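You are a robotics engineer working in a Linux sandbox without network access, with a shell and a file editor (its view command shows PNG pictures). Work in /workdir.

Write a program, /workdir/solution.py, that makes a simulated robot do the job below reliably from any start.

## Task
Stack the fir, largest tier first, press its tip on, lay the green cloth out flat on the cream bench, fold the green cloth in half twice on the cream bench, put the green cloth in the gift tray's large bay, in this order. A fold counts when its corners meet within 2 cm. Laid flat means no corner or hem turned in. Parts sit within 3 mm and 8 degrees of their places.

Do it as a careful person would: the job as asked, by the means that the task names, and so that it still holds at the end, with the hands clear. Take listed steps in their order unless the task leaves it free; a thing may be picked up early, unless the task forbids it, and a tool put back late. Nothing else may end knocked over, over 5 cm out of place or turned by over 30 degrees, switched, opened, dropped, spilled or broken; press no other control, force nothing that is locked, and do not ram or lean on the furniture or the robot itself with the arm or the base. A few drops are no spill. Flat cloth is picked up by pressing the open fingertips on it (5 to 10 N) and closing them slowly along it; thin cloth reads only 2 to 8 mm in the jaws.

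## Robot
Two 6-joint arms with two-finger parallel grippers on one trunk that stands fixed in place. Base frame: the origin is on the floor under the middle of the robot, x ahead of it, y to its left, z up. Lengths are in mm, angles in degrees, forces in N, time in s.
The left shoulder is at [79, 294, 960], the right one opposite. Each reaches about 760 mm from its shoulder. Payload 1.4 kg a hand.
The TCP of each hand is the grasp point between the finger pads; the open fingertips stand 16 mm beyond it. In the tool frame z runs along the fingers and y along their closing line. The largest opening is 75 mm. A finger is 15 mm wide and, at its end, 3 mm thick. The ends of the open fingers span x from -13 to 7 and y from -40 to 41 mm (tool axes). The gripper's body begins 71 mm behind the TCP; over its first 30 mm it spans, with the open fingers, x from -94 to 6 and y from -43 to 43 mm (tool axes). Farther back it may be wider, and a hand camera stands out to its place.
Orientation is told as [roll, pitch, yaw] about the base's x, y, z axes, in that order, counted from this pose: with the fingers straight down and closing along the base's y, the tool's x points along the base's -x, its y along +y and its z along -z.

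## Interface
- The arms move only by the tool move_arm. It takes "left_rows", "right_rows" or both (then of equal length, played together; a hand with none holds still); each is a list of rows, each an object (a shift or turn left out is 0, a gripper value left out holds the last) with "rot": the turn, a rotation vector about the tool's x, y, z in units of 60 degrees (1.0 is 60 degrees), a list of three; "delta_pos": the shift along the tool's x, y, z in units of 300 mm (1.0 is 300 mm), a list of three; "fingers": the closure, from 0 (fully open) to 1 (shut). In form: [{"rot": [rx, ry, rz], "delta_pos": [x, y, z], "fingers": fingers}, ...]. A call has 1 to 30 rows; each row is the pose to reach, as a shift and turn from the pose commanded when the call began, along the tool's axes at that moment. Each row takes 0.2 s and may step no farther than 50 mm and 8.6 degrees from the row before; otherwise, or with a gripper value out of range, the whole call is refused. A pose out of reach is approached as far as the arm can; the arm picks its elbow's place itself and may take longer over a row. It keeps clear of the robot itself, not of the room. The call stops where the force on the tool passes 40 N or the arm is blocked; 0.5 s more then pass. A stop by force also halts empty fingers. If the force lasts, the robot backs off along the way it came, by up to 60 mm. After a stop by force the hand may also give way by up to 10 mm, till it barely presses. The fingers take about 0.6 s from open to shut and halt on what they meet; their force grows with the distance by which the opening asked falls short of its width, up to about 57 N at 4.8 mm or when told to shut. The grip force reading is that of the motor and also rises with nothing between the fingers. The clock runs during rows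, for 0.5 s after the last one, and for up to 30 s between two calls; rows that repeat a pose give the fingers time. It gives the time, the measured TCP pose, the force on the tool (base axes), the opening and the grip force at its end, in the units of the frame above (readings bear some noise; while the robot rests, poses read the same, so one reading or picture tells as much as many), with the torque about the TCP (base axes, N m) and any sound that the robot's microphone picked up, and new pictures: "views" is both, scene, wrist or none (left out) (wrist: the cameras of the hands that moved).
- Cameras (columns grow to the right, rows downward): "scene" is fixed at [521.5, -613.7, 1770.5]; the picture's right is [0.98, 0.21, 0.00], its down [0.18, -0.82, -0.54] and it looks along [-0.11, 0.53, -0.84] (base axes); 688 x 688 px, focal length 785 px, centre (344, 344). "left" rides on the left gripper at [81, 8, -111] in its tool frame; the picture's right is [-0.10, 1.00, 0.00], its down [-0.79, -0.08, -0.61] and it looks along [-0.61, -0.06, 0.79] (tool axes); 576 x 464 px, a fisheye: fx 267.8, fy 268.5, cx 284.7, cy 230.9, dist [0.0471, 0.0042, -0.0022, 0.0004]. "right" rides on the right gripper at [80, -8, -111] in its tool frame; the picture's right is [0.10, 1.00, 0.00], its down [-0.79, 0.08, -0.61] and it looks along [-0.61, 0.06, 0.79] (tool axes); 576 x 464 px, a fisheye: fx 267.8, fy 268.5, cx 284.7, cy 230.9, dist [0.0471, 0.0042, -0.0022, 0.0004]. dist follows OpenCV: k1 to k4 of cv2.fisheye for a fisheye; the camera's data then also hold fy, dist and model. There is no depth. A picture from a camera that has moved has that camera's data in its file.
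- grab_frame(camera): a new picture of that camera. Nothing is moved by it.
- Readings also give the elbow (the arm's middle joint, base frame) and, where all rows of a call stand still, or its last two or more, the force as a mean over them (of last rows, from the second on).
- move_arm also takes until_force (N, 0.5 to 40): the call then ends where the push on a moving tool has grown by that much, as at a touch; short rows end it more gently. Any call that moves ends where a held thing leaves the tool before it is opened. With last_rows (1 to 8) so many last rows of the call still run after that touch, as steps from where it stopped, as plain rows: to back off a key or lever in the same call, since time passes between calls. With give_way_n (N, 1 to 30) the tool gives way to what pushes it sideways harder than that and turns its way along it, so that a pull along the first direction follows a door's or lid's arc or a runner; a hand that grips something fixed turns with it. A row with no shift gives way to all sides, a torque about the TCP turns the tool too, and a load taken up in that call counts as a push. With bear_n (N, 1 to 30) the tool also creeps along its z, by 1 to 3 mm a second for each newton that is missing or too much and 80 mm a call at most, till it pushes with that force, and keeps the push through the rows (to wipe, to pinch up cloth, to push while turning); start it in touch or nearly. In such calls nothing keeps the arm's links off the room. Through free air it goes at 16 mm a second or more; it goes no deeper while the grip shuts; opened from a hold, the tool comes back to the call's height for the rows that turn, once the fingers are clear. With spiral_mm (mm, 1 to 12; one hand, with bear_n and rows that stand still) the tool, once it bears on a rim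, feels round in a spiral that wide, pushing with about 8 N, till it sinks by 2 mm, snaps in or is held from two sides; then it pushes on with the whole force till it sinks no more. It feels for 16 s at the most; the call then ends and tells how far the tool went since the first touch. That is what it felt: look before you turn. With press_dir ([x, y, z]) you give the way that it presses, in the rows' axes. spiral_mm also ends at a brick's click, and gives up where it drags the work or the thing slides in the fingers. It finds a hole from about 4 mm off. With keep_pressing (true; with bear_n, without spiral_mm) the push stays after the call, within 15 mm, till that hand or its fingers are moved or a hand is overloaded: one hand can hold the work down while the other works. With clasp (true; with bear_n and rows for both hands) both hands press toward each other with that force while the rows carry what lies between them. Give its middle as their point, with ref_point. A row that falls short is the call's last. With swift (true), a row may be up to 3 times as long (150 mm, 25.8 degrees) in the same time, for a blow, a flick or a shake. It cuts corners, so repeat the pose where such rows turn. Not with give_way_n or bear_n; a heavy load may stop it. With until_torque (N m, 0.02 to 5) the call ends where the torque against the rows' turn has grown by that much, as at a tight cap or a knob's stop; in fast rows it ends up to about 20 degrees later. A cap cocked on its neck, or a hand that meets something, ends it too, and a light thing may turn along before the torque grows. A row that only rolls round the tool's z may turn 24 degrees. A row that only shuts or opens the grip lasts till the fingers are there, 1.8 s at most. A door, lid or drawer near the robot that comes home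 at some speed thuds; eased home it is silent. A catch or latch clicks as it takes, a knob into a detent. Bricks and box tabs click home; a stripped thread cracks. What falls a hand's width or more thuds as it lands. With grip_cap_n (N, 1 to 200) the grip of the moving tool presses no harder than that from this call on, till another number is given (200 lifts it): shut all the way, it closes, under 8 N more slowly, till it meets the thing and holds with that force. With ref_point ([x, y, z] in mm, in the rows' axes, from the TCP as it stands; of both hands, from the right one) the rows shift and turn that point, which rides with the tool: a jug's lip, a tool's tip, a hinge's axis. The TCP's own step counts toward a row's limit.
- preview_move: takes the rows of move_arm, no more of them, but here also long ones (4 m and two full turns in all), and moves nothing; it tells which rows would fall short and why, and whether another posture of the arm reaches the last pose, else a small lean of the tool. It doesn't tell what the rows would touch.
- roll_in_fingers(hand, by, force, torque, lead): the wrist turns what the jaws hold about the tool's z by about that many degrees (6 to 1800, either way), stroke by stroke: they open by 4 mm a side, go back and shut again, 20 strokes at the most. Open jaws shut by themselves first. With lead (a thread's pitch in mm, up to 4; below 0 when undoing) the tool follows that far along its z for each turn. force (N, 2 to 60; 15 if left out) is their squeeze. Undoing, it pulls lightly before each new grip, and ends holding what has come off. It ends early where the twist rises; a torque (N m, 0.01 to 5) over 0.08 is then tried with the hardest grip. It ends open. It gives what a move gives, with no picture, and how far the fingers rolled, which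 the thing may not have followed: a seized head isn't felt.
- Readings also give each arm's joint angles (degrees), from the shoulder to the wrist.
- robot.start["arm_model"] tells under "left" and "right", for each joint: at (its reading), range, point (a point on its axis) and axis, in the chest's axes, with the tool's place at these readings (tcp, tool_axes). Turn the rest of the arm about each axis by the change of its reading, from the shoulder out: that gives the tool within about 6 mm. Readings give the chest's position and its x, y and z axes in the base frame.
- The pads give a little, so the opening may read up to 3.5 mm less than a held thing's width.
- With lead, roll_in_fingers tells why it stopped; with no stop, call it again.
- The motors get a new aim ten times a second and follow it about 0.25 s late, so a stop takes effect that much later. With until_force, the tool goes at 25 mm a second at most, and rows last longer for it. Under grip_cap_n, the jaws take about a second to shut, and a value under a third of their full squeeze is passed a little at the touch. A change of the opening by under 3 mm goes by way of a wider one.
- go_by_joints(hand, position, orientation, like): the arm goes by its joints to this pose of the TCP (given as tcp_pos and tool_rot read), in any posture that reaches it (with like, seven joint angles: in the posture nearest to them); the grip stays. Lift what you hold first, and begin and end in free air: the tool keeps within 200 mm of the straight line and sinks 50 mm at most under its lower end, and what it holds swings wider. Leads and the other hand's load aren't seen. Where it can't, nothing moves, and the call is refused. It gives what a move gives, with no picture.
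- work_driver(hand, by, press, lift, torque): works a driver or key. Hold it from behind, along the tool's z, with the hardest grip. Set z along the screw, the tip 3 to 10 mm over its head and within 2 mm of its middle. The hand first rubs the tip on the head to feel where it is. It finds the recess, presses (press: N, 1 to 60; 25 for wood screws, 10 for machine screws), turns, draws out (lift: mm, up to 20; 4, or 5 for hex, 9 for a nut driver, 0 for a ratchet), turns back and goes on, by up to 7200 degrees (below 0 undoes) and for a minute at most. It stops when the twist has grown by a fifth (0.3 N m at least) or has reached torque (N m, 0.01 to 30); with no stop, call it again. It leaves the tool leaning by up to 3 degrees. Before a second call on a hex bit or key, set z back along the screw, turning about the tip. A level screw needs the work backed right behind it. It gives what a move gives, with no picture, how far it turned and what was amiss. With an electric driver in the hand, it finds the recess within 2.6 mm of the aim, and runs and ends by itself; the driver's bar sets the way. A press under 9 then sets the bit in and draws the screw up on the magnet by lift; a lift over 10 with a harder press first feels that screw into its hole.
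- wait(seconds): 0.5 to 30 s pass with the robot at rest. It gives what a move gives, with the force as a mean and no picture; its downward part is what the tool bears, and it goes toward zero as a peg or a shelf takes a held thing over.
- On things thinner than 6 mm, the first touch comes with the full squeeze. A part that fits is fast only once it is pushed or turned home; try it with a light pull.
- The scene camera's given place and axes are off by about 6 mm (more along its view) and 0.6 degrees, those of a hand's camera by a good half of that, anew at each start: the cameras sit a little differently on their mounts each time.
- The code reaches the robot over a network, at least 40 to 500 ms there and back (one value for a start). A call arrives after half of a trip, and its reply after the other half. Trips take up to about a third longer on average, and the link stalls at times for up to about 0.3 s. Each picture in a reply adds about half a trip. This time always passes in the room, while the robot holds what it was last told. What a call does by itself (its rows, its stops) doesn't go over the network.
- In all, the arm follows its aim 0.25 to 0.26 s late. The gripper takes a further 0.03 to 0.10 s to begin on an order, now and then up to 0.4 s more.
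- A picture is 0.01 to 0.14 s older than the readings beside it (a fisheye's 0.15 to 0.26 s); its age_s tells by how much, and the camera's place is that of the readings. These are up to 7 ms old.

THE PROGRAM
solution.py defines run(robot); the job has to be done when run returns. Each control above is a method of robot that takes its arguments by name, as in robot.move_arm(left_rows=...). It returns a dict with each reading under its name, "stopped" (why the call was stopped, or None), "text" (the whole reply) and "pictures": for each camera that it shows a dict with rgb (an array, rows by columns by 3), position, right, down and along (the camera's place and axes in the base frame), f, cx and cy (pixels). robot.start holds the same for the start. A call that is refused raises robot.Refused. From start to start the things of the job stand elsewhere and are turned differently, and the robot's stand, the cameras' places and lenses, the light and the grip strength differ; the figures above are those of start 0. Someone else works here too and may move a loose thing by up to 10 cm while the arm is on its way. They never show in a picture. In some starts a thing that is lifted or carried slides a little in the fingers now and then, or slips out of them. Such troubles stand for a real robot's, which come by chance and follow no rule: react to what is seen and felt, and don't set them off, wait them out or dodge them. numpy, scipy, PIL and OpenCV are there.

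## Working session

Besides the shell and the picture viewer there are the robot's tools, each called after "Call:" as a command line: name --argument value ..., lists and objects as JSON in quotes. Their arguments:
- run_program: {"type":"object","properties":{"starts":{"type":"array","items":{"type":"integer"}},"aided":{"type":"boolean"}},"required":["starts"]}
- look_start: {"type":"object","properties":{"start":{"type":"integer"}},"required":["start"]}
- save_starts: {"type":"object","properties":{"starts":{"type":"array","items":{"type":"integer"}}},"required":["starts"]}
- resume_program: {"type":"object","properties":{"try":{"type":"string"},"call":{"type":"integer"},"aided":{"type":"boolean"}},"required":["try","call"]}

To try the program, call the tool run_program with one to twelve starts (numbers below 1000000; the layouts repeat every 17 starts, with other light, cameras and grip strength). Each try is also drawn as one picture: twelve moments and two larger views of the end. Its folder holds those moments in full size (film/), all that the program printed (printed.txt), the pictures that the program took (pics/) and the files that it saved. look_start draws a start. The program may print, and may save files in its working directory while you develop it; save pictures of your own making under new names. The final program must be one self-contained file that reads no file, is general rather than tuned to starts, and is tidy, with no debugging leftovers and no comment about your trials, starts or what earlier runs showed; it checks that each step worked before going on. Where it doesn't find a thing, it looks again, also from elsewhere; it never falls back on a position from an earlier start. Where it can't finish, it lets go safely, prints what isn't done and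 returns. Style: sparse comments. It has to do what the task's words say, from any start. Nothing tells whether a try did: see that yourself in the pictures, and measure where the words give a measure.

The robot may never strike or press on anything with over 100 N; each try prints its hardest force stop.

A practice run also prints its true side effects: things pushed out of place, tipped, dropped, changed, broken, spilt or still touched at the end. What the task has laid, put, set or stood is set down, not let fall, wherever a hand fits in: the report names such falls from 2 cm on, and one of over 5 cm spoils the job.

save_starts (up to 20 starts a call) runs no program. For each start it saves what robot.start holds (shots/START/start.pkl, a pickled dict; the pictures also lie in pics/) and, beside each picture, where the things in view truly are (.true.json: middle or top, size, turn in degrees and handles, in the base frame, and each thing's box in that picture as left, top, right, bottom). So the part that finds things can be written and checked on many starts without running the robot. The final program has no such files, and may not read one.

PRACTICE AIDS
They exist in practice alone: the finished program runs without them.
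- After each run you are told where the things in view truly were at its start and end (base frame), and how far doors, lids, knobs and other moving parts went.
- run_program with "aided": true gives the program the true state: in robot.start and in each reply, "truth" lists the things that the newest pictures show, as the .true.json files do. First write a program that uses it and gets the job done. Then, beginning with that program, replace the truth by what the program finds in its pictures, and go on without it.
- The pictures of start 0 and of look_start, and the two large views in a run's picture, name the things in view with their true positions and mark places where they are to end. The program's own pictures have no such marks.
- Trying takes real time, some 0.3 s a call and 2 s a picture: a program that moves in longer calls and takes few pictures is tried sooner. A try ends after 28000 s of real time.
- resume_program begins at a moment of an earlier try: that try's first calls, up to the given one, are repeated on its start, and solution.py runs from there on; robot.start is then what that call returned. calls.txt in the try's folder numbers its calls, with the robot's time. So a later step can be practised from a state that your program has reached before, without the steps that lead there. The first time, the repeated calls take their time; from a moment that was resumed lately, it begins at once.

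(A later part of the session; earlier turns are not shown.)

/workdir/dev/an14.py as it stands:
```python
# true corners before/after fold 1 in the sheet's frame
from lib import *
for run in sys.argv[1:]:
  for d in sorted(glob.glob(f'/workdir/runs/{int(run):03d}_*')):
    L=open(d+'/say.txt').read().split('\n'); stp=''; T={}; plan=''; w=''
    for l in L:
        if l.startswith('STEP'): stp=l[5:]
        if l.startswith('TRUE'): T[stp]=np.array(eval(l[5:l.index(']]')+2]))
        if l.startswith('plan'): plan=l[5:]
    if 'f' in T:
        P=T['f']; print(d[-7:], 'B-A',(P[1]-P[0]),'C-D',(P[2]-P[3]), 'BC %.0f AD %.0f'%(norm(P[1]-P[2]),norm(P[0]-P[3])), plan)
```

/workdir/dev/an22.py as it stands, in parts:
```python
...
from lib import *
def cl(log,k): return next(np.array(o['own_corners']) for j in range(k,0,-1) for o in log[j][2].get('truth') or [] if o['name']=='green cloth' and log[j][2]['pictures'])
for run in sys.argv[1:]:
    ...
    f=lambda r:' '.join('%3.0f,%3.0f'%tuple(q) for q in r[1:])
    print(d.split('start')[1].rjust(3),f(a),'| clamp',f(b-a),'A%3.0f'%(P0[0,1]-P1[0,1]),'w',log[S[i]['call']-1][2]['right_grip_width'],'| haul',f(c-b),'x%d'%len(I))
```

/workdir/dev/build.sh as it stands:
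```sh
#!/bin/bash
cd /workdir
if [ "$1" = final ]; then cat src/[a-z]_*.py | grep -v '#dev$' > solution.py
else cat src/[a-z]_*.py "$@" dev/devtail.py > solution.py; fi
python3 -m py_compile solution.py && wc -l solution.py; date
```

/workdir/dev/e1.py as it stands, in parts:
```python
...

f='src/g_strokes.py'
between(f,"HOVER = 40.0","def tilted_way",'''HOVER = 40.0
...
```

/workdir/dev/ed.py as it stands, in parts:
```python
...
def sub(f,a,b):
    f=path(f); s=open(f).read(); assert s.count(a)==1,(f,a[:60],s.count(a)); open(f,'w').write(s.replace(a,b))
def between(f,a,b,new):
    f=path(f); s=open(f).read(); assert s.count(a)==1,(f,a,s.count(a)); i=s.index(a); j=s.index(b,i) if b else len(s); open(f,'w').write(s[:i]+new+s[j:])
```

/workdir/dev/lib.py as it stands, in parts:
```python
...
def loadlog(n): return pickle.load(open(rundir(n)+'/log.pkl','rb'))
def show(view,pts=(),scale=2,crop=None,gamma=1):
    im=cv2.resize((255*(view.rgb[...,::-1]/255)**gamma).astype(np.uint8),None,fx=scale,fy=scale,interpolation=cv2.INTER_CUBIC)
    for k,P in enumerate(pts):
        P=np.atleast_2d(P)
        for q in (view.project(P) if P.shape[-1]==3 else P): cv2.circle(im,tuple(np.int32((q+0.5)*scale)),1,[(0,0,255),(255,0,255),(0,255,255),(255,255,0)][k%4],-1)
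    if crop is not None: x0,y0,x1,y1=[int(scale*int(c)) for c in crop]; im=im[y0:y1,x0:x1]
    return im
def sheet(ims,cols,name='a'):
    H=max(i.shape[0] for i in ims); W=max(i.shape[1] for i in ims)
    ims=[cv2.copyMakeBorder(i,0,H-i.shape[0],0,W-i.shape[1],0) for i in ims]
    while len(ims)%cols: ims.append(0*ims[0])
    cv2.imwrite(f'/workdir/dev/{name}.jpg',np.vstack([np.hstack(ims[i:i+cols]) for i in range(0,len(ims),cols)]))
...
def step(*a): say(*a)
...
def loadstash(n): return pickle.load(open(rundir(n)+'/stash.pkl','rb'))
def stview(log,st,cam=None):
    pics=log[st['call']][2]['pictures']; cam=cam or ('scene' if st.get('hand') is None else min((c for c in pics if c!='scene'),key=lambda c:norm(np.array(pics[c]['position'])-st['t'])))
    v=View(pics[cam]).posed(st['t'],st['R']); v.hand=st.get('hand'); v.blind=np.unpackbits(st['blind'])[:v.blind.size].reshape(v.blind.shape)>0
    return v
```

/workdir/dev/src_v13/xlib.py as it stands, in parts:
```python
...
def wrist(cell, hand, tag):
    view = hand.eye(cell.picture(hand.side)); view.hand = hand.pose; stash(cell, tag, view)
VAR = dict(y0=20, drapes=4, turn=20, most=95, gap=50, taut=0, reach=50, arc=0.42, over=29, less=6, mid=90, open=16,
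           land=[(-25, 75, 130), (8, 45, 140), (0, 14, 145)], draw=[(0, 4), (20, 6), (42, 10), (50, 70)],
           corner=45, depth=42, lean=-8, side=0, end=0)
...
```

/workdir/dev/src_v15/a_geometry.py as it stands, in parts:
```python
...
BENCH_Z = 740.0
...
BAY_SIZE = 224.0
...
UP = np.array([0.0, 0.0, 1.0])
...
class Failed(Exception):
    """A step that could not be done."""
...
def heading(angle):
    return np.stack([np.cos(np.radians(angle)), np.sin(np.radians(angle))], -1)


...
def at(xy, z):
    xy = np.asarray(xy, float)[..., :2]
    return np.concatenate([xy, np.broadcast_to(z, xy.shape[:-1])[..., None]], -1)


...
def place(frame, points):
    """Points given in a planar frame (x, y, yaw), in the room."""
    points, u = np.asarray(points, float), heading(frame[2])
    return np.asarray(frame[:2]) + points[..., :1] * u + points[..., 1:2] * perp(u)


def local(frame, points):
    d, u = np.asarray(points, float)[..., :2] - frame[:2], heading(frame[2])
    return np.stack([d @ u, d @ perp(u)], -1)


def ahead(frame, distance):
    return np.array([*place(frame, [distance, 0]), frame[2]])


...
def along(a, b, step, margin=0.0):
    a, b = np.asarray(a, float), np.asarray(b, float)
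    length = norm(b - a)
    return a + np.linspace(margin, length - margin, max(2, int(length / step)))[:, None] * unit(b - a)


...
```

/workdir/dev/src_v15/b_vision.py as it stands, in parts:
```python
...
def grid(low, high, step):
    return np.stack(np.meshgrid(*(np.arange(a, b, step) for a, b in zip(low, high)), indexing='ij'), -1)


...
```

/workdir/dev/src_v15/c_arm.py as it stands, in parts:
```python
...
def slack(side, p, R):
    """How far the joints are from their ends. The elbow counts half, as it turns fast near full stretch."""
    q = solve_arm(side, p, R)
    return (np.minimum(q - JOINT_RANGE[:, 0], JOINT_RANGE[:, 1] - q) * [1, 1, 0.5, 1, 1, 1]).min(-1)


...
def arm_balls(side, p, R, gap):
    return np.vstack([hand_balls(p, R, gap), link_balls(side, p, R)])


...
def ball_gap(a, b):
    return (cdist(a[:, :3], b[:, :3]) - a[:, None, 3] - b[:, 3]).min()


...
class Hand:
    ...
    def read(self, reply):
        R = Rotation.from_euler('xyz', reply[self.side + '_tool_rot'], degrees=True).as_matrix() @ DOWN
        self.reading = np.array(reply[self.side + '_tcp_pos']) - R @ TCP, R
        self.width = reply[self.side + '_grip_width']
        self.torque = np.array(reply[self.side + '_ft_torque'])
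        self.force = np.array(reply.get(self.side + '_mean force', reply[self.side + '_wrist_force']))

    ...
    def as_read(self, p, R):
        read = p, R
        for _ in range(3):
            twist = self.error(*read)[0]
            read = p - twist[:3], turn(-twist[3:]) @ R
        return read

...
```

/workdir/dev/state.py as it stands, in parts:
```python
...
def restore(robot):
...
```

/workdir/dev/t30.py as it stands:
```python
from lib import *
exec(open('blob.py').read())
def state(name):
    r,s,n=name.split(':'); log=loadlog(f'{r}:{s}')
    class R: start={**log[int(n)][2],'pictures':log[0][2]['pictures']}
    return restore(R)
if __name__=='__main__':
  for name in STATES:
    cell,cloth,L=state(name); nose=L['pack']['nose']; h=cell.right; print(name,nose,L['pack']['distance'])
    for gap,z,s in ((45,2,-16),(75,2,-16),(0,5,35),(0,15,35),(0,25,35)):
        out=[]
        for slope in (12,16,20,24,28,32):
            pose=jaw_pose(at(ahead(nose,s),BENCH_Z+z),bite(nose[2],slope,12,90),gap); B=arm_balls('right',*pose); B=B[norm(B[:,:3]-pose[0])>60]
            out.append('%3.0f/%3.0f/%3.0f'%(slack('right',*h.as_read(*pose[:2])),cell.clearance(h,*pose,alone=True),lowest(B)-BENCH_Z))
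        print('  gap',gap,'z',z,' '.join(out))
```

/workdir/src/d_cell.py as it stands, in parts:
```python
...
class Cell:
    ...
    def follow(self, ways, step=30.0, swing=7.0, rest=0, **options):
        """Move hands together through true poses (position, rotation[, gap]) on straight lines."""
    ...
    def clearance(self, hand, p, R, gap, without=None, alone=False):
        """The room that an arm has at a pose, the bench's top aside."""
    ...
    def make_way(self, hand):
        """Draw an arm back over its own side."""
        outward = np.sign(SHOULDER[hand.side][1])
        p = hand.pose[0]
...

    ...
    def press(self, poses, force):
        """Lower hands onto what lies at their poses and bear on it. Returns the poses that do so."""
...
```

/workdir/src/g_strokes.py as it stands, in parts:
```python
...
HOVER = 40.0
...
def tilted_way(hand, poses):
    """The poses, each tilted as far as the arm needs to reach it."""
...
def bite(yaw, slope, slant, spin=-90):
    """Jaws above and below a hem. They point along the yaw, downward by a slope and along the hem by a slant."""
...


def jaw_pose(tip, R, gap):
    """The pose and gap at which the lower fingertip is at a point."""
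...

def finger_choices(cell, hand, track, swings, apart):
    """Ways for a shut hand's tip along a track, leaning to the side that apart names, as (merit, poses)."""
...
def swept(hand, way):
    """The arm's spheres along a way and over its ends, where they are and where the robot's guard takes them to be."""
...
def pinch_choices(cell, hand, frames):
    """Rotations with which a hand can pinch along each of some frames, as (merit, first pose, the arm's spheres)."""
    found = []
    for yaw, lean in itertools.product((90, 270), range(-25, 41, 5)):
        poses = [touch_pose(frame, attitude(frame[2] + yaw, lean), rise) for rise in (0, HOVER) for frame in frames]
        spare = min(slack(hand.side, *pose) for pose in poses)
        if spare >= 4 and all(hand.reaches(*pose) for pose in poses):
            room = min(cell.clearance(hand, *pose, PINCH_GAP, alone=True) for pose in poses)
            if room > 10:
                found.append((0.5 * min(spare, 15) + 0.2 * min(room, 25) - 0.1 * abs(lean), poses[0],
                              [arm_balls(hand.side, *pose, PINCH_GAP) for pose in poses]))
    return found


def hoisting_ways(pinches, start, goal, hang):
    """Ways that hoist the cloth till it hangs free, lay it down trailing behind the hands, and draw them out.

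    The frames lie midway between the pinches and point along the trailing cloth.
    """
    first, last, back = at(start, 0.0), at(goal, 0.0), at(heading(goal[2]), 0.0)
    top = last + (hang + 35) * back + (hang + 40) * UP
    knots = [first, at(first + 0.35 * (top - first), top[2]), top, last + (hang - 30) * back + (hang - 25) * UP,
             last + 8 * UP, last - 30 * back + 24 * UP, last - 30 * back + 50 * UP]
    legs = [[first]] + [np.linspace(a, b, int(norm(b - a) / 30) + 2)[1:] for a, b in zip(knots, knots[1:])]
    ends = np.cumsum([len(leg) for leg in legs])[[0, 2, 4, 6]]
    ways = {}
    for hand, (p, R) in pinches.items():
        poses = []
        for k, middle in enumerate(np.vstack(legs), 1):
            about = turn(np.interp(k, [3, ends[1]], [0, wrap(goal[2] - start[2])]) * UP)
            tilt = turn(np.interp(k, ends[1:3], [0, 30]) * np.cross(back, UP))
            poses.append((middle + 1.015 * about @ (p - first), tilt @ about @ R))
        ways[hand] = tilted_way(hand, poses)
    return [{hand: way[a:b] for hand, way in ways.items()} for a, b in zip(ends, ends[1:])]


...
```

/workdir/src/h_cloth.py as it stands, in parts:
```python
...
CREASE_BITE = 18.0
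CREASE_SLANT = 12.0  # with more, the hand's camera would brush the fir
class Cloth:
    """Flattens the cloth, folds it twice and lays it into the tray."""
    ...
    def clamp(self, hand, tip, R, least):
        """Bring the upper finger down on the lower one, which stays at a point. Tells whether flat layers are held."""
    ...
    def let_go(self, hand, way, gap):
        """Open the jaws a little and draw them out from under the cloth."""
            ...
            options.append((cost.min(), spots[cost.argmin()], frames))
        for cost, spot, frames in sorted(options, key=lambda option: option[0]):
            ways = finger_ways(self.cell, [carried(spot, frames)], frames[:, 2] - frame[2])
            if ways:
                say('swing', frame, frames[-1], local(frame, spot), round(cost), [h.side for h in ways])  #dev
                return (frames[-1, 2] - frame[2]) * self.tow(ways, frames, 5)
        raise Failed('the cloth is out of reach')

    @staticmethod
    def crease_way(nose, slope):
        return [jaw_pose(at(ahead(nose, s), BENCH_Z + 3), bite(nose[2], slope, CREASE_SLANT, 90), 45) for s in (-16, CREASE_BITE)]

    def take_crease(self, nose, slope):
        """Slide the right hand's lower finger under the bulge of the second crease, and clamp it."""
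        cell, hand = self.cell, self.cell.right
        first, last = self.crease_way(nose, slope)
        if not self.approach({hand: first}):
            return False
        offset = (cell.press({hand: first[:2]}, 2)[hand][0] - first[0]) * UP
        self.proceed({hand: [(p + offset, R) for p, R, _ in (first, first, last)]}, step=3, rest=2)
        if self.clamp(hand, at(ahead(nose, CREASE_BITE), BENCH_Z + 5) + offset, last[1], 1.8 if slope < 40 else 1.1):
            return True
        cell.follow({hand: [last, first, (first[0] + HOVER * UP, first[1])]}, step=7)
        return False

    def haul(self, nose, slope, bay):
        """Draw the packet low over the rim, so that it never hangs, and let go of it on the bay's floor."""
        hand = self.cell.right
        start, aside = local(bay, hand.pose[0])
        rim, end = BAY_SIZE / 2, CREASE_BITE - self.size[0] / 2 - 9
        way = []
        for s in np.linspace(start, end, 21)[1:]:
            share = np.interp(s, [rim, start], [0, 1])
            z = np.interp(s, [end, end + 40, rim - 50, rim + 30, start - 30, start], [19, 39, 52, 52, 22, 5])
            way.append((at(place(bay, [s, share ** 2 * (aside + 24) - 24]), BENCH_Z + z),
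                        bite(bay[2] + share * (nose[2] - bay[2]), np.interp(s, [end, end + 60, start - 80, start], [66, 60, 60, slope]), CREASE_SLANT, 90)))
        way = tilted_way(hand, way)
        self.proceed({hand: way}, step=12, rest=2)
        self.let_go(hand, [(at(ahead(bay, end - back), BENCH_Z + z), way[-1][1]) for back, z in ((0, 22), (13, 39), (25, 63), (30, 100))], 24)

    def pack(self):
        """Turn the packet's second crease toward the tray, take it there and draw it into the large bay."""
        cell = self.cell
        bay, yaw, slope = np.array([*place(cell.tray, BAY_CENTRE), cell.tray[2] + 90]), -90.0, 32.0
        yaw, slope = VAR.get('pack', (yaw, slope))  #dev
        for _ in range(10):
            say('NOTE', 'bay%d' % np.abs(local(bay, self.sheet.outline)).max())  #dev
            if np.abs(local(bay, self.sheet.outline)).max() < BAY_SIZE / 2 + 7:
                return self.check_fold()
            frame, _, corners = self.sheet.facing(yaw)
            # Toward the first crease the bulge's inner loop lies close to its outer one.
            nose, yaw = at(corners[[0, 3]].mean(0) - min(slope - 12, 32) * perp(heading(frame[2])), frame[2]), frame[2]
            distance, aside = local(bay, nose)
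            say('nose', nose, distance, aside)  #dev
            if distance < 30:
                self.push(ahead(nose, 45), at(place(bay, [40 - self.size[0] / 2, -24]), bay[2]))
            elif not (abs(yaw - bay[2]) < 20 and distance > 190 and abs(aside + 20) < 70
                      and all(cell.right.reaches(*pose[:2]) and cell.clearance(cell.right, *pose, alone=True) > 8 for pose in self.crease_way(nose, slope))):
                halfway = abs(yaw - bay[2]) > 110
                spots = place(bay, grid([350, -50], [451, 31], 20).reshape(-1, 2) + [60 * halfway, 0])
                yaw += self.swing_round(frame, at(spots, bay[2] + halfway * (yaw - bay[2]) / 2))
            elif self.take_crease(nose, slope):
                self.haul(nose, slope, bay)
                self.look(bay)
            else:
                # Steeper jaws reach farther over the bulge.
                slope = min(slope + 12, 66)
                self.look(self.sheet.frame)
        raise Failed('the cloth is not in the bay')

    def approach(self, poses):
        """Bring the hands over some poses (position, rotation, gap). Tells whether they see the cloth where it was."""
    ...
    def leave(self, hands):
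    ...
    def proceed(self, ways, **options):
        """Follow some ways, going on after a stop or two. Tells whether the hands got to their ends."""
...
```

```bash
cd /workdir/dev && cat > x19.py <<'E'
V = dict(bite=36, pin=1, enter=29, flat=20, rise=14, gap=55)
def pin_pose(self, nose, last):
    cell = self.cell
    spot = place(nose, [[self.size[0] - 38, 12]])
    balls = swept(cell.right, [last[:2]])[0]
    options = finger_choices(cell, cell.left, spot, 0.0, heading([nose[2]]))
    return max(options, key=lambda o: o[0] + 0.2 * min(ball_gap(arm_balls('left', *o[1][0], 0), arm_balls('right', *last)), 50))[1][0]
def take(self, nose, slope):
    cell, hand = self.cell, self.cell.right
    def pose(s, z, slope): return jaw_pose(at(ahead(nose, s), BENCH_Z + z), bite(nose[2], slope, CREASE_SLANT, 90), V['gap'])
    first, last = pose(-16, 3, V['enter']), pose(V['bite'], 3, V['enter'])
    pin = pin_pose(self, nose, last)
    if V['pin']:
        if not self.approach({cell.left: (*pin, 0), hand: first}): return False
        cell.press({cell.left: pin}, 6)
    elif not self.approach({hand: first}): return False
    offset = (cell.press({hand: first[:2]}, 2)[hand][0] - first[0]) * UP
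    self.proceed({hand: [(p + offset, R) for p, R, _ in (first, first, last)]}, step=3, rest=2)
    wrist(cell, hand, 'scoop')
    up = pose(V['bite'], V['rise'] + offset[2], V['flat'])
    self.proceed({hand: [up]}, step=4, swing=3)
    held = self.clamp(hand, at(ahead(nose, V['bite']), BENCH_Z + V['rise']) + offset, up[1], 1.1)
    if V['pin']:
        self.leave([cell.left]); cell.make_way(cell.left); wrist(cell, hand, 'free')
    if not held: raise Failed('x')
    return True
def haul(self, nose, slope, bay):
    hand = self.cell.right; slope = V['flat']; more = V['bite'] - 18
    start, aside = local(bay, hand.pose[0])
    rim, end = BAY_SIZE / 2, V['bite'] - self.size[0] / 2 - 9
    way = []
    for s in np.linspace(start, end, 21)[1:]:
        share = np.interp(s, [rim, start], [0, 1])
        z = np.interp(s, [end, end + 40, rim - 50, rim + 30, start - 30, start], [19, 39, 52, 52, 25, V['rise']])
        way.append((at(place(bay, [s, share ** 2 * (aside + 24) - 24]), BENCH_Z + z),
                    bite(bay[2] + share * (nose[2] - bay[2]), np.interp(s, [end, end + 60, start - 120, start], [66, 60, 50, slope]), CREASE_SLANT, 90)))
    way = tilted_way(hand, way)
    self.proceed({hand: way[:11]}, step=12); wrist(self.cell, hand, 'haul')
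    self.proceed({hand: way[11:]}, step=12, rest=2); wrist(self.cell, hand, 'haul')
    self.let_go(hand, [(at(ahead(bay, end - back), BENCH_Z + z), way[-1][1]) for back, z in ((0, 22), (13 + more / 2, 39), (25 + more, 63), (30 + more, 100))], 24)
def experiment(robot):
    cell, cloth, L = restore(robot); step('p')
    VAR.update(pack=(90., 32))
    Cloth.take_crease = take; Cloth.haul = haul
    cloth.pack()
E
cat > t31.py <<'E'
exec(open('t30.py').read().split("if __name__")[0]); exec(open('x19.py').read())
for name in STATES:
    cell,cloth,L=state(name); nose=L['pack']['nose']
    last=jaw_pose(at(ahead(nose, 36), BENCH_Z + 3), bite(nose[2], 29, CREASE_SLANT, 90), 55)
    p,R=pin_pose(cloth,nose,last); print(name,p,R[:,2]*100,ball_gap(arm_balls('left',p,R,0),arm_balls('right',*last)))
    bay=L['pack']['bay']; h=cell.right
    for s,z in ((140,52),(60,52),(0,40),(-48,19)):
        print('  ',s,[(sl,round(float(slack('right',*h.as_read(at(place(bay,[s,-24]),740+z),bite(bay[2],sl,12,90))))),round(cell.clearance(h,at(place(bay,[s,-24]),740+z),bite(bay[2],sl,12,90),0,alone=True))) for sl in (20,30,40,50,60,66)])
E
python t31.py
```

```text
55:116:268 [462.9 111.4 741. ] [   0.    0. -100.] 52.87087619590872
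   140 [(20, 13, 22), (30, 23, 23), (40, 32, 27), (50, 31, 27), (60, 30, 28), (66, 29, 28)]
   60 [(20, 11, 32), (30, 21, 48), (40, 28, 55), (50, 29, 55), (60, 29, 44), (66, 29, 38)]
   0 [(20, 12, 3), (30, 19, 21), (40, 23, 39), (50, 25, 57), (60, 27, 73), (66, 28, 76)]
   -48 [(20, -14, -5), (30, 10, 3), (40, 17, 15), (50, 21, 24), (60, 24, 33), (66, 26, 38)]
55:121:263 [516.9  80.6 741. ] [   0.    0. -100.] 49.54854078319546
   140 [(20, 12, 22), (30, 21, 24), (40, 22, 27), (50, 22, 27), (60, 22, 28), (66, 21, 28)]
   60 [(20, 0, 32), (30, 10, 48), (40, 14, 55), (50, 17, 55), (60, 18, 45), (66, 19, 39)]
   0 [(20, -22, 3), (30, -12, 21), (40, 2, 39), (50, 9, 57), (60, 14, 73), (66, 16, 76)]
   -48 [(20, -36, -5), (30, -25, 3), (40, -15, 15), (50, -7, 24), (60, 7, 33), (66, 11, 38)]
55:117:459 [519.6 203.4 741. ] [   0.    0. -100.] 57.35348133030841
   140 [(20, 19, 19), (30, 26, 18), (40, 24, 24), (50, 22, 26), (60, 20, 28), (66, 18, 28)]
   60 [(20, 14, 32), (30, 22, 48), (40, 22, 55), (50, 22, 49), (60, 21, 38), (66, 20, 33)]
   0 [(20, 13, 3), (30, 16, 21), (40, 18, 39), (50, 20, 57), (60, 20, 73), (66, 21, 74)]
   -48 [(20, -9, -5), (30, 7, 3), (40, 13, 15), (50, 16, 24), (60, 18, 33), (66, 19, 38)]
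53:93:243 [419.4 201.5 741. ] [   0.    0. -100.] 53.661129258197164
   140 [(20, 13, 22), (30, 23, 24), (40, 29, 27), (50, 29, 27), (60, 30, 28), (66, 31, 28)]
   60 [(20, 11, 32), (30, 21, 48), (40, 31, 55), (50, 32, 55), (60, 31, 45), (66, 31, 39)]
   0 [(20, 14, 3), (30, 22, 21), (40, 31, 39), (50, 34, 57), (60, 33, 73), (66, 32, 76)]
   -48 [(20, 2, -5), (30, 21, 3), (40, 27, 15), (50, 30, 24), (60, 33, 33), (66, 34, 38)]
53:96:266 [473.5 102.  741. ] [   0.    0. -100.] 55.57010461398747
   140 [(20, 12, 22), (30, 22, 24), (40, 32, 27), (50, 32, 27), (60, 31, 28), (66, 30, 28)]
   60 [(20, 10, 32), (30, 20, 48), (40, 29, 55), (50, 30, 55), (60, 30, 44), (66, 30, 38)]
   0 [(20, 12, 3), (30, 20, 21), (40, 24, 39), (50, 26, 57), (60, 28, 73), (66, 29, 76)]
   -48 [(20, -14, -5), (30, 11, 3), (40, 18, 15), (50, 22, 24), (60, 25, 33), (66, 27, 38)]
```

```bash
cd /workdir && sed -i 's/self.size\[0\] - 38, 12/120, 12/' dev/x19.py && dev/build.sh dev/xlib.py dev/blob.py dev/x19.py; ls runs | grep 055_start116
```

```text
2419 solution.py
055_start116
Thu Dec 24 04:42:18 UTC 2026
```

Call:
resume_program --try "055_start116" --call 268 --aided true

```text
start 116: the program ran to its end; ended at 683 s after 24 calls; force stops 0; side effects: none; picture: runs/056_start116/film.png
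truly, at the start (base frame, mm): largest fir tier middle [437.0, -62.0, 748.0], turned 166.0 degrees; large fir tier middle [665.0, -67.0, 748.0], turned 126.0 degrees; middle fir tier middle [244.0, -120.0, 748.0], turned 87.0 degrees; small fir tier middle [312.0, -40.0, 748.0], turned 161.0 degrees; smallest fir tier middle [513.0, -63.0, 748.0], turned 153.0 degrees; fir tip middle [573.0, -62.0, 755.0], turned -71.0 degrees; green cloth middle [457.0, 208.0, 742.0], its own corners [[320.0, 371.0, 741.0], [526.0, 168.0, 742.0], [617.0, 61.0, 741.0], [509.0, 228.0, 741.0]], 64% lying open; cream bench top [507.0, 5.0, 740.0], turned -90.0 degrees; gift tray's large bay top [482.0, -290.0, 745.0], turned -90.0 degrees; fir tree foot middle [317.0, -240.0, 809.0], turned -90.0 degrees; gift tray middle [432.0, -290.0, 755.0], turned -90.0 degrees
truly, at the end (base frame, mm): largest fir tier middle [319.0, -241.0, 787.0], turned 117.0 degrees; large fir tier middle [319.0, -241.0, 804.0], turned 69.0 degrees; middle fir tier middle [319.0, -241.0, 821.0], turned 77.0 degrees; small fir tier middle [319.0, -241.0, 838.0], turned 129.0 degrees; smallest fir tier middle [319.0, -241.0, 855.0], turned 88.0 degrees; fir tip middle [318.0, -240.0, 879.0], turned -164.0 degrees; green cloth middle [482.0, -275.0, 749.0], its own corners [[410.0, -179.0, 751.0], [406.0, -183.0, 749.0], [412.0, -184.0, 752.0], [407.0, -214.0, 750.0]], 28% lying open; cream bench top [507.0, 5.0, 740.0], turned -90.0 degrees; gift tray's large bay top [482.0, -290.0, 745.0], turned -90.0 degrees; fir tree foot middle [318.0, -240.0, 809.0], turned -90.0 degrees; gift tray middle [432.0, -290.0, 755.0], turned -90.0 degrees
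```

```bash
cd /workdir/dev && cat > t32.py <<'E'
from lib import *
ims=[]
for n in sys.argv[1:]:
    log=loadlog(n)
    for st in loadstash(n):
        if st['step']!='p' or 't' not in st: continue
        T=[np.array(o['own_corners']) for o in log[st['call']][2].get('truth') or [] if o['name']=='green cloth']
        if T: print(n,st['tag'],T[0][0],(T[0][1:]-T[0][0]).tolist(),log[st['call']-1][2].get('right_grip_width'))
        if st['tag']=='hover': continue
        v=stview(log,st); im=cv2.resize(show(v,scale=1,crop=(90,0,470,330),gamma=.6),(420,365)); cv2.putText(im,n+st['tag'],(3,12),0,.4,(255,0,0),1); ims.append(im)
sheet(ims,3)
E
python t32.py 56
```

```text
56 hover [389. 154. 741.] [[-6.0, -4.0, 0.0], [-8.0, 3.0, 2.0], [-6.0, -8.0, 5.0]] 15.9
56 hover [389. 154. 741.] [[-6.0, -4.0, 0.0], [-8.0, 3.0, 2.0], [-6.0, -8.0, 5.0]] 15.9
56 scoop [389. 154. 741.] [[-6.0, -4.0, 0.0], [-8.0, 4.0, 2.0], [-6.0, -8.0, 5.0]] 54.8
56 in [389. 154. 741.] [[-6.0, -4.0, 0.0], [-8.0, 3.0, 2.0], [-7.0, -9.0, 5.0]] 2.6
56 free [389. 154. 741.] [[-6.0, -4.0, 0.0], [-8.0, 4.0, 2.0], [-7.0, -11.0, 5.0]] 2.6
56 haul [413. -32. 741.] [[-5.0, -5.0, 0.0], [-1.0, -6.0, 2.0], [-3.0, -34.0, 5.0]] 2.3
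56 haul [ 410. -179.  751.] [[-4.0, -4.0, -1.0], [2.0, -5.0, 2.0], [-3.0, -35.0, -1.0]] 2.6
56 close [ 410. -179.  751.] [[-4.0, -4.0, -2.0], [2.0, -5.0, 1.0], [-3.0, -35.0, -1.0]] 24.4
56 close [ 410. -179.  751.] [[-4.0, -4.0, -2.0], [2.0, -5.0, 1.0], [-3.0, -35.0, -1.0]] 74.8
```

View /workdir/dev/a.jpg

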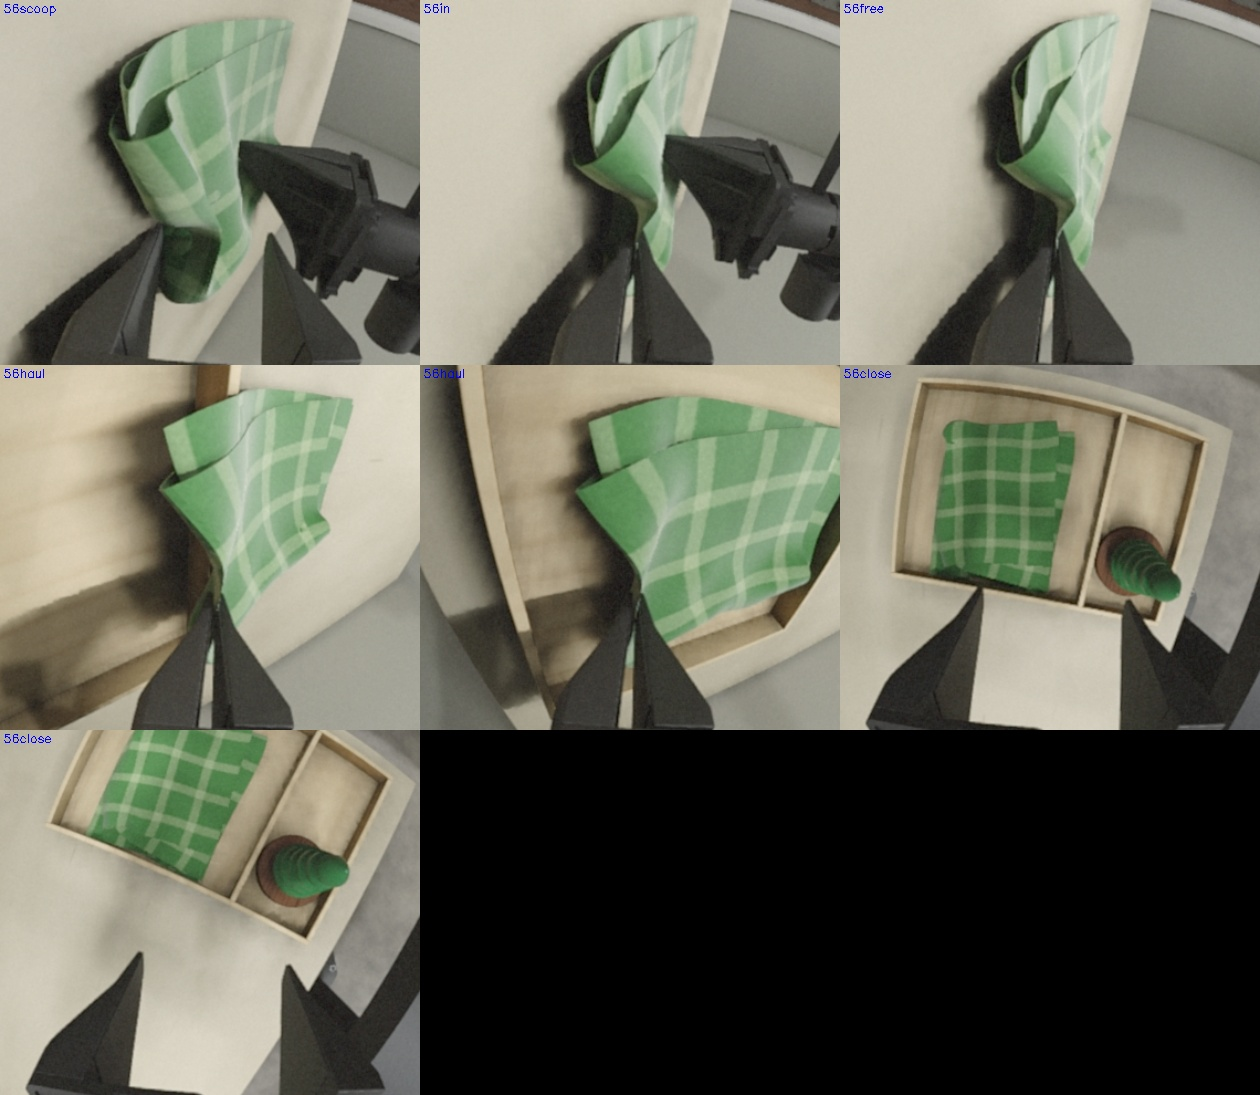

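```bash
cd /workdir && sed -i 's/^V = .*/V = dict(bite=18, pin=0, enter=28, flat=17, rise=18, gap=55)/' dev/x19.py && dev/build.sh dev/xlib.py dev/blob.py dev/x19.py
```

```text
2419 solution.py
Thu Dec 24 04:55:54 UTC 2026
```

Call:
resume_program --try "055_start116" --call 268 --aided true

```text
start 116: the program ran to its end; ended at 671 s after 19 calls; force stops 0; side effects: none; picture: runs/057_start116/film.png
truly, at the start (base frame, mm): largest fir tier middle [437.0, -62.0, 748.0], turned 166.0 degrees; large fir tier middle [665.0, -67.0, 748.0], turned 126.0 degrees; middle fir tier middle [244.0, -120.0, 748.0], turned 87.0 degrees; small fir tier middle [312.0, -40.0, 748.0], turned 161.0 degrees; smallest fir tier middle [513.0, -63.0, 748.0], turned 153.0 degrees; fir tip middle [573.0, -62.0, 755.0], turned -71.0 degrees; green cloth middle [457.0, 208.0, 742.0], its own corners [[320.0, 371.0, 741.0], [526.0, 168.0, 742.0], [617.0, 61.0, 741.0], [509.0, 228.0, 741.0]], 64% lying open; cream bench top [507.0, 5.0, 740.0], turned -90.0 degrees; gift tray's large bay top [482.0, -290.0, 745.0], turned -90.0 degrees; fir tree foot middle [317.0, -240.0, 809.0], turned -90.0 degrees; gift tray middle [432.0, -290.0, 755.0], turned -90.0 degrees
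truly, at the end (base frame, mm): largest fir tier middle [319.0, -241.0, 787.0], turned 117.0 degrees; large fir tier middle [319.0, -241.0, 804.0], turned 69.0 degrees; middle fir tier middle [319.0, -241.0, 821.0], turned 77.0 degrees; small fir tier middle [319.0, -241.0, 838.0], turned 129.0 degrees; smallest fir tier middle [319.0, -241.0, 855.0], turned 88.0 degrees; fir tip middle [318.0, -240.0, 880.0], turned -164.0 degrees; green cloth middle [486.0, -275.0, 749.0], its own corners [[421.0, -181.0, 746.0], [417.0, -184.0, 746.0], [413.0, -182.0, 747.0], [415.0, -193.0, 750.0]], 26% lying open; cream bench top [507.0, 5.0, 740.0], turned -90.0 degrees; gift tray's large bay top [482.0, -290.0, 745.0], turned -90.0 degrees; fir tree foot middle [318.0, -240.0, 809.0], turned -90.0 degrees; gift tray middle [432.0, -290.0, 755.0], turned -90.0 degrees
```

```bash
cd /workdir/dev && python t32.py 57
```

```text
57 hover [389. 154. 741.] [[-6.0, -4.0, 0.0], [-8.0, 3.0, 2.0], [-6.0, -8.0, 5.0]] 15.9
57 scoop [389. 154. 741.] [[-6.0, -4.0, 0.0], [-9.0, 4.0, 2.0], [-6.0, -8.0, 5.0]] 54.8
57 in [387. 156. 741.] [[-6.0, -5.0, 0.0], [-8.0, 3.0, 2.0], [-6.0, -9.0, 5.0]] 2.0
57 haul [425. -37. 741.] [[-6.0, -5.0, 0.0], [-8.0, 0.0, 2.0], [-6.0, -11.0, 5.0]] 2.0
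57 haul [ 421. -181.  746.] [[-4.0, -3.0, 0.0], [-8.0, -1.0, 1.0], [-6.0, -12.0, 4.0]] 2.6
57 close [ 421. -181.  746.] [[-4.0, -3.0, 0.0], [-8.0, -1.0, 1.0], [-6.0, -12.0, 4.0]] 23.8
57 close [ 421. -181.  746.] [[-4.0, -3.0, 0.0], [-8.0, -1.0, 1.0], [-6.0, -12.0, 4.0]] 75.1
```

View /workdir/dev/a.jpg

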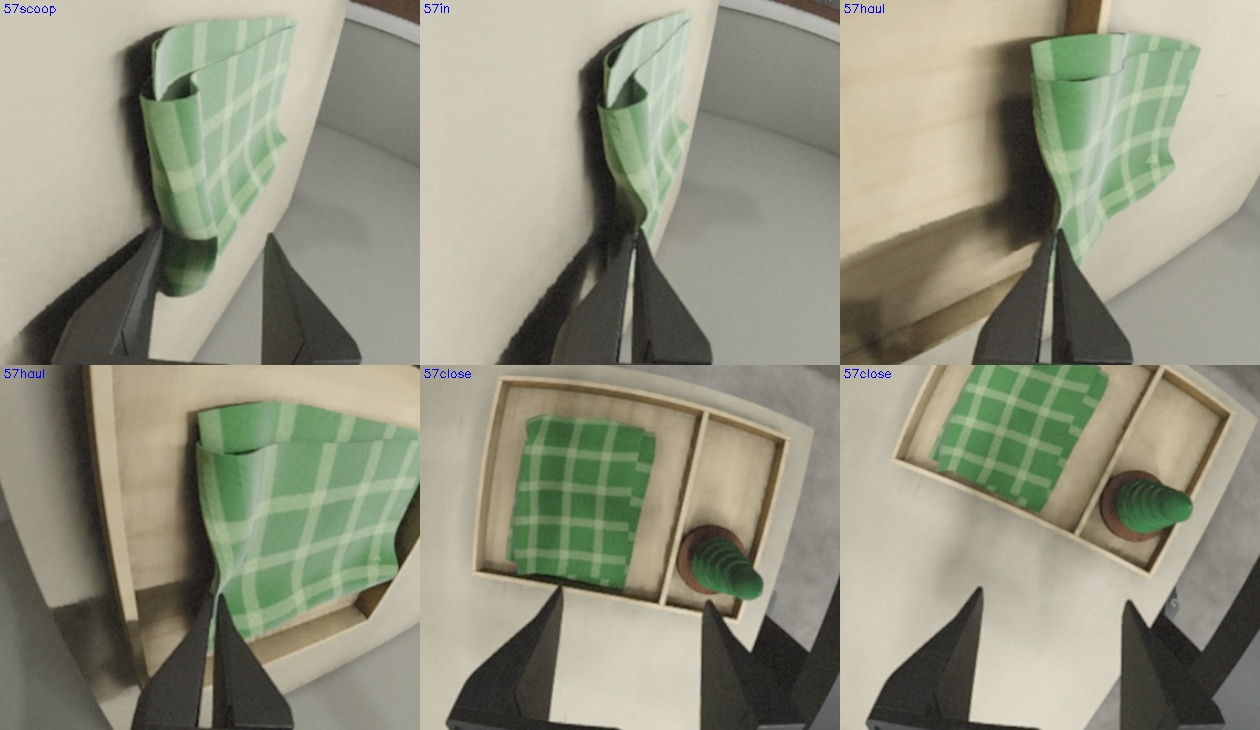

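```bash
cd /workdir/dev; python an14.py 53 54 55 | cut -c1-200
```

```text
tart101 B-A [3 4 0] C-D [2 5 1] BC 379 AD 378 [399.4 120.8 1.2] [360. 120.8 0. ] [array([0. , 0. , 91.2]), array([0. , 0. , 91.2])]
tart102 B-A [3 3 0] C-D [2 6 1] BC 379 AD 376 [402.3 143.8 0.2] [360. 143.8 0. ] [array([0. , 0. , 90.2]), array([0. , 0. , 90.2])]
tart103 B-A [2 3 0] C-D [4 5 1] BC 379 AD 377 [398.8 123.4 -0.3] [360. 123.4 0. ] [array([0. , 0. , 89.7]), array([0. , 0. , 89.7])]
start93 B-A [4 2 0] C-D [16  2  0] BC 380 AD 381 [387.5 132.2 -5.9] [360. 132.5 0. ] [array([0. , 0. , 84.1]), array([0. , 0. , 84.1])]
start94 B-A [3 3 0] C-D [6 8 1] BC 380 AD 375 [400.2 113.3 0.6] [360. 113.3 0. ] [array([0. , 0. , 90.6]), array([0. , 0. , 90.6])]
start95 B-A [3 1 0] C-D [14  2  0] BC 379 AD 378 [397.2 114.4 1.4] [360. 114.4 0. ] [array([0. , 0. , 91.4]), array([0. , 0. , 91.4])]
start96 B-A [3 6 0] C-D [16  3  0] BC 378 AD 382 [394.2 122. -3. ] [360. 122.1 0. ] [array([0., 0., 87.]), array([0., 0., 87.])]
start97 B-A [2 1 0] C-D [4 6 1] BC 380 AD 375 [394.7 122.2 2.3] [360. 122.1 0. ] [array([0. , 0. , 92.3]), array([0. , 0. , 92.3])]
start98 B-A [2 1 0] C-D [6 2 0] BC 379 AD 378 [406.4 125.5 -1. ] [360. 125.6 0. ] [array([0., 0., 89.]), array([0., 0., 89.])]
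start99 B-A [4 5 0] C-D [3 6 1] BC 377 AD 376 [401.5 121.1 0.7] [360. 121.1 0. ] [array([0. , 0. , 90.7]), array([0. , 0. , 90.7])]
tart100 B-A [8 1 0] C-D [5 6 1] BC 380 AD 375 [431. 121.6 -0.2] [360. 121.6 0. ] [array([0. , 0. , 89.8]), array([0. , 5. , 89.8])]
tart104 B-A [3 4 0] C-D [ 2 11  1] BC 381 AD 374 [430.1 123.4 -3.7] [360. 123.4 0. ] [array([0. , 0. , 86.3]), array([0. , 0. , 86.3])]
tart105 B-A [2 1 0] C-D [4 5 1] BC 380 AD 376 [423.9 118. 0.9] [360. 118. 0.] [array([0. , 0. , 90.9]), array([0. , 0. , 90.9])]
tart106 B-A [1 1 0] C-D [1 2 1] BC 380 AD 379 [400.9 119.2 -0. ] [360. 119.2 0. ] [array([0., 0., 90.]), array([0., 0., 90.])]
tart108 B-A [4 4 0] C-D [21  7 19] BC 377 AD 374 [400.7 120.2 0.2] [360. 120.2 0. ] [array([0. , 0. , 90.2]), array([0. , 0. , 90.2])]
tart109 B-A [3 4 0] C-D [5 7 1] BC 380 AD 377 [409.5 122.8 -3.9] [360. 122.8 0. ] [array([0. , 0. , 86.1]), array([0. , 10. , 86.1])]
tart110 B-A [5 1 0] C-D [4 4 0] BC 380 AD 377 [397. 120.9 -1.6] [360. 120.9 0. ] [array([0. , 0. , 88.4]), array([0. , 0. , 88.4])]
tart111 B-A [4 8 0] C-D [3 6 1] BC 377 AD 379 [389. 130.4 -3.6] [360. 130.4 0. ] [array([0. , 0. , 86.4]), array([0. , 0. , 86.4])]
tart112 B-A [0 0 1] C-D [2 2 8] BC 380 AD 378 [401.2 116.5 -0.7] [360. 116.5 0. ] [array([0. , 0. , 89.3]), array([0. , 0. , 89.3])]
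tart113 B-A [-3 -8 -1] C-D [-9 -6  0] BC 377 AD 379 [406.7 112.9 0.5] [360. 112.9 0. ] [array([0. , 0. , 90.5]), array([0. , 0. , 90.5])]
tart114 B-A [7 2 0] C-D [7 3 0] BC 376 AD 375 [397.7 122.3 -1.4] [360. 122.3 0. ] [array([0. , 0. , 88.6]), array([0. , 0. , 88.6])]
start92 B-A [2 1 0] C-D [3 5 1] BC 381 AD 377 [422.5 123. -1.2] [360. 123. 0.] [array([0. , 0. , 88.8]), array([0. , 10. , 88.8])]
tart108 B-A [7 3 0] C-D [8 5 0] BC 378 AD 376 [395.5 119.2 0.1] [360. 119.2 0. ] [array([0. , 0. , 90.1]), array([0. , 0. , 90.1])]
tart115 B-A [6 7 0] C-D [10  5  0] BC 376 AD 378 [395.1 120.7 0.6] [360. 120.7 0. ] [array([0. , 0. , 90.6]), array([0. , 0. , 90.6])]
tart116 B-A [7 5 0] C-D [7 6 0] BC 380 AD 379 [397.7 122.7 -0.3] [360. 122.7 0. ] [array([0. , 0. , 89.7]), array([0. , 0. , 89.7])]
tart117 B-A [-5 -7 -1] C-D [-11  -8  -1] BC 378 AD 377 [437.4 125.4 -1.1] [360. 125.4 0. ] [array([0. , 0. , 88.9]), array([0. , 0. , 88.9])]
tart118 B-A [10  3  0] C-D [7 4 0] BC 378 AD 377 [399.1 121.8 -0.6] [360. 121.8 0. ] [array([0. , 0. , 89.4]), array([0. , 0. , 89.4])]
tart119 B-A [10  7  0] C-D [9 8 0] BC 378 AD 377 [400.1 145.5 1.2] [360. 145.5 0. ] [array([0. , 0. , 91.2]), array([0. , 0. , 91.2])]
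tart120 B-A [ 5 -1  1] C-D [10  2  0] BC 380 AD 377 [398. 118.9 -0.3] [360. 118.9 0. ] [array([0. , 0. , 89.7]), array([0. , 0. , 89.7])]
tart121 B-A [7 5 0] C-D [9 5 0] BC 379 AD 379 [432.5 119.2 -0.4] [360. 119.2 0. ] [array([0. , 0. , 89.6]), array([0. , 0. , 89.6])]
tart122 B-A [8 4 0] C-D [4 4 1] BC 379 AD 379 [433.9 124.3 1.3] [360. 124.3 0. ] [array([0. , 0. , 91.3]), array([0. , 0. , 91.3])]
tart123 B-A [12  2  0] C-D [12  3  0] BC 379 AD 378 [399.6 122.3 -0.3] [360. 122.3 0. ] [array([0. , 0. , 89.7]), array([0. , 0. , 89.7])]
tart125 B-A [11  3  0] C-D [12  5  0] BC 378 AD 376 [399. 122.6 0.6] [360. 122.6 0. ] [array([0. , 0. , 90.6]), array([0. , 0. , 90.6])]
tart126 B-A [6 2 0] C-D [7 2 0] BC 378 AD 378 [427.7 123.6 -0.4] [360. 123.6 0. ] [array([0. , 0. , 89.6]), array([0. , 0. , 89.6])]
```

```bash
cd /workdir/dev && cat ed.py && cat > e.py <<'E'
from ed import *
between('h_cloth',"    @staticmethod\n    def crease_way","    def haul(",'''    @staticmethod
    def crease_way(nose, slope):
        """The right hand before the bulge, under it, lifting it, and shut on it."""
        entry, rise = max(slope, 28), max(35 - slope, 5)
        return [jaw_pose(at(ahead(nose, s), BENCH_Z + z), bite(nose[2], angle, CREASE_SLANT, 90), gap) for s, z, angle, gap in
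                ((-16, 3, entry, 55), (CREASE_BITE, 3, entry, 55), (CREASE_BITE, rise, slope, 55), (CREASE_BITE, rise, slope, 0))]

    def take_crease(self, nose, slope):
        """Lift the bulge of the second crease on the right hand's lower finger, and clamp it."""
        cell, hand = self.cell, self.cell.right
        way = self.crease_way(nose, slope)
        if not self.approach({hand: way[0]}):
            return False
        offset = (cell.press({hand: way[0][:2]}, 2)[hand][0] - way[0][0]) * UP
        before, under, lifted, shut = ((p + offset, R, gap) for p, R, gap in way)
        self.proceed({hand: [before, before, under, under, under, lifted]}, step=3, swing=3)
        if self.clamp(hand, *shut[:2], 1.1):
            return True
        cell.follow({hand: [lifted, under, before, (before[0] + HOVER * UP, before[1])]}, step=7)
        return False

''')
sub('h_cloth',"[19, 39, 52, 52, 22, 5])","[19, 39, 52, 52, 25, 18])")
sub('h_cloth',"[end, end + 60, start - 80, start], [66, 60, 60, slope]","[end, end + 60, start - 120, start], [66, 60, 50, slope]")
sub('h_cloth',"-90.0, 32.0","-90.0, 17.0")
sub('h_cloth',"- min(slope - 12, 32) * perp","- 20 * perp")
sub('h_cloth',"grid([350, -50], [451, 31], 20).reshape(-1, 2) + [60 * halfway, 0]","grid([370, -50], [471, 31], 20).reshape(-1, 2) + [40 * halfway, 0]")
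sub('h_cloth',"""                # Steeper jaws reach farther over the bulge.
                slope = min(slope + 12, 66)""","""                # Steeper jaws reach farther over the bulge, but draw its upper layers along.
                slope = min(slope + 8, 60)""")
sub('g_strokes',"1.015 * about","about")
sub('g_strokes',"itertools.product((90, 270), range(-25, 41, 5))","itertools.product((94, 274), range(-25, 41, 5))")
E
python e.py; grep -n "def haul" -B3 -A3 ../src/h_cloth.py; cd .. && dev/build.sh dev/xlib.py dev/x18.py; cat dev/x18.py
```

```text
def path(f): return '/workdir/'+f if '/' in f else f'/workdir/src/{f}.py'
def sub(f,a,b):
    f=path(f); s=open(f).read(); assert s.count(a)==1,(f,a[:60],s.count(a)); open(f,'w').write(s.replace(a,b))
def between(f,a,b,new):
    f=path(f); s=open(f).read(); assert s.count(a)==1,(f,a,s.count(a)); i=s.index(a); j=s.index(b,i) if b else len(s); open(f,'w').write(s[:i]+new+s[j:])
335-        cell.follow({hand: [lifted, under, before, (before[0] + HOVER * UP, before[1])]}, step=7)
336-        return False
337-
338:    def haul(self, nose, slope, bay):
339-        """Draw the packet low over the rim, so that it never hangs, and let go of it on the bay's floor."""
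340-        hand = self.cell.right
341-        start, aside = local(bay, hand.pose[0])
2372 solution.py
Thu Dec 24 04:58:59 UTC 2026
_carry = Cloth.carry
def carry(self, up, down, away):
    wrist(self.cell, self.cell.left, 'shut')
    return _carry(self, up, down, away)
Cloth.carry = carry
```

```bash
cd /workdir && cp -r src dev/src_v16
```

```text
(no output)
```

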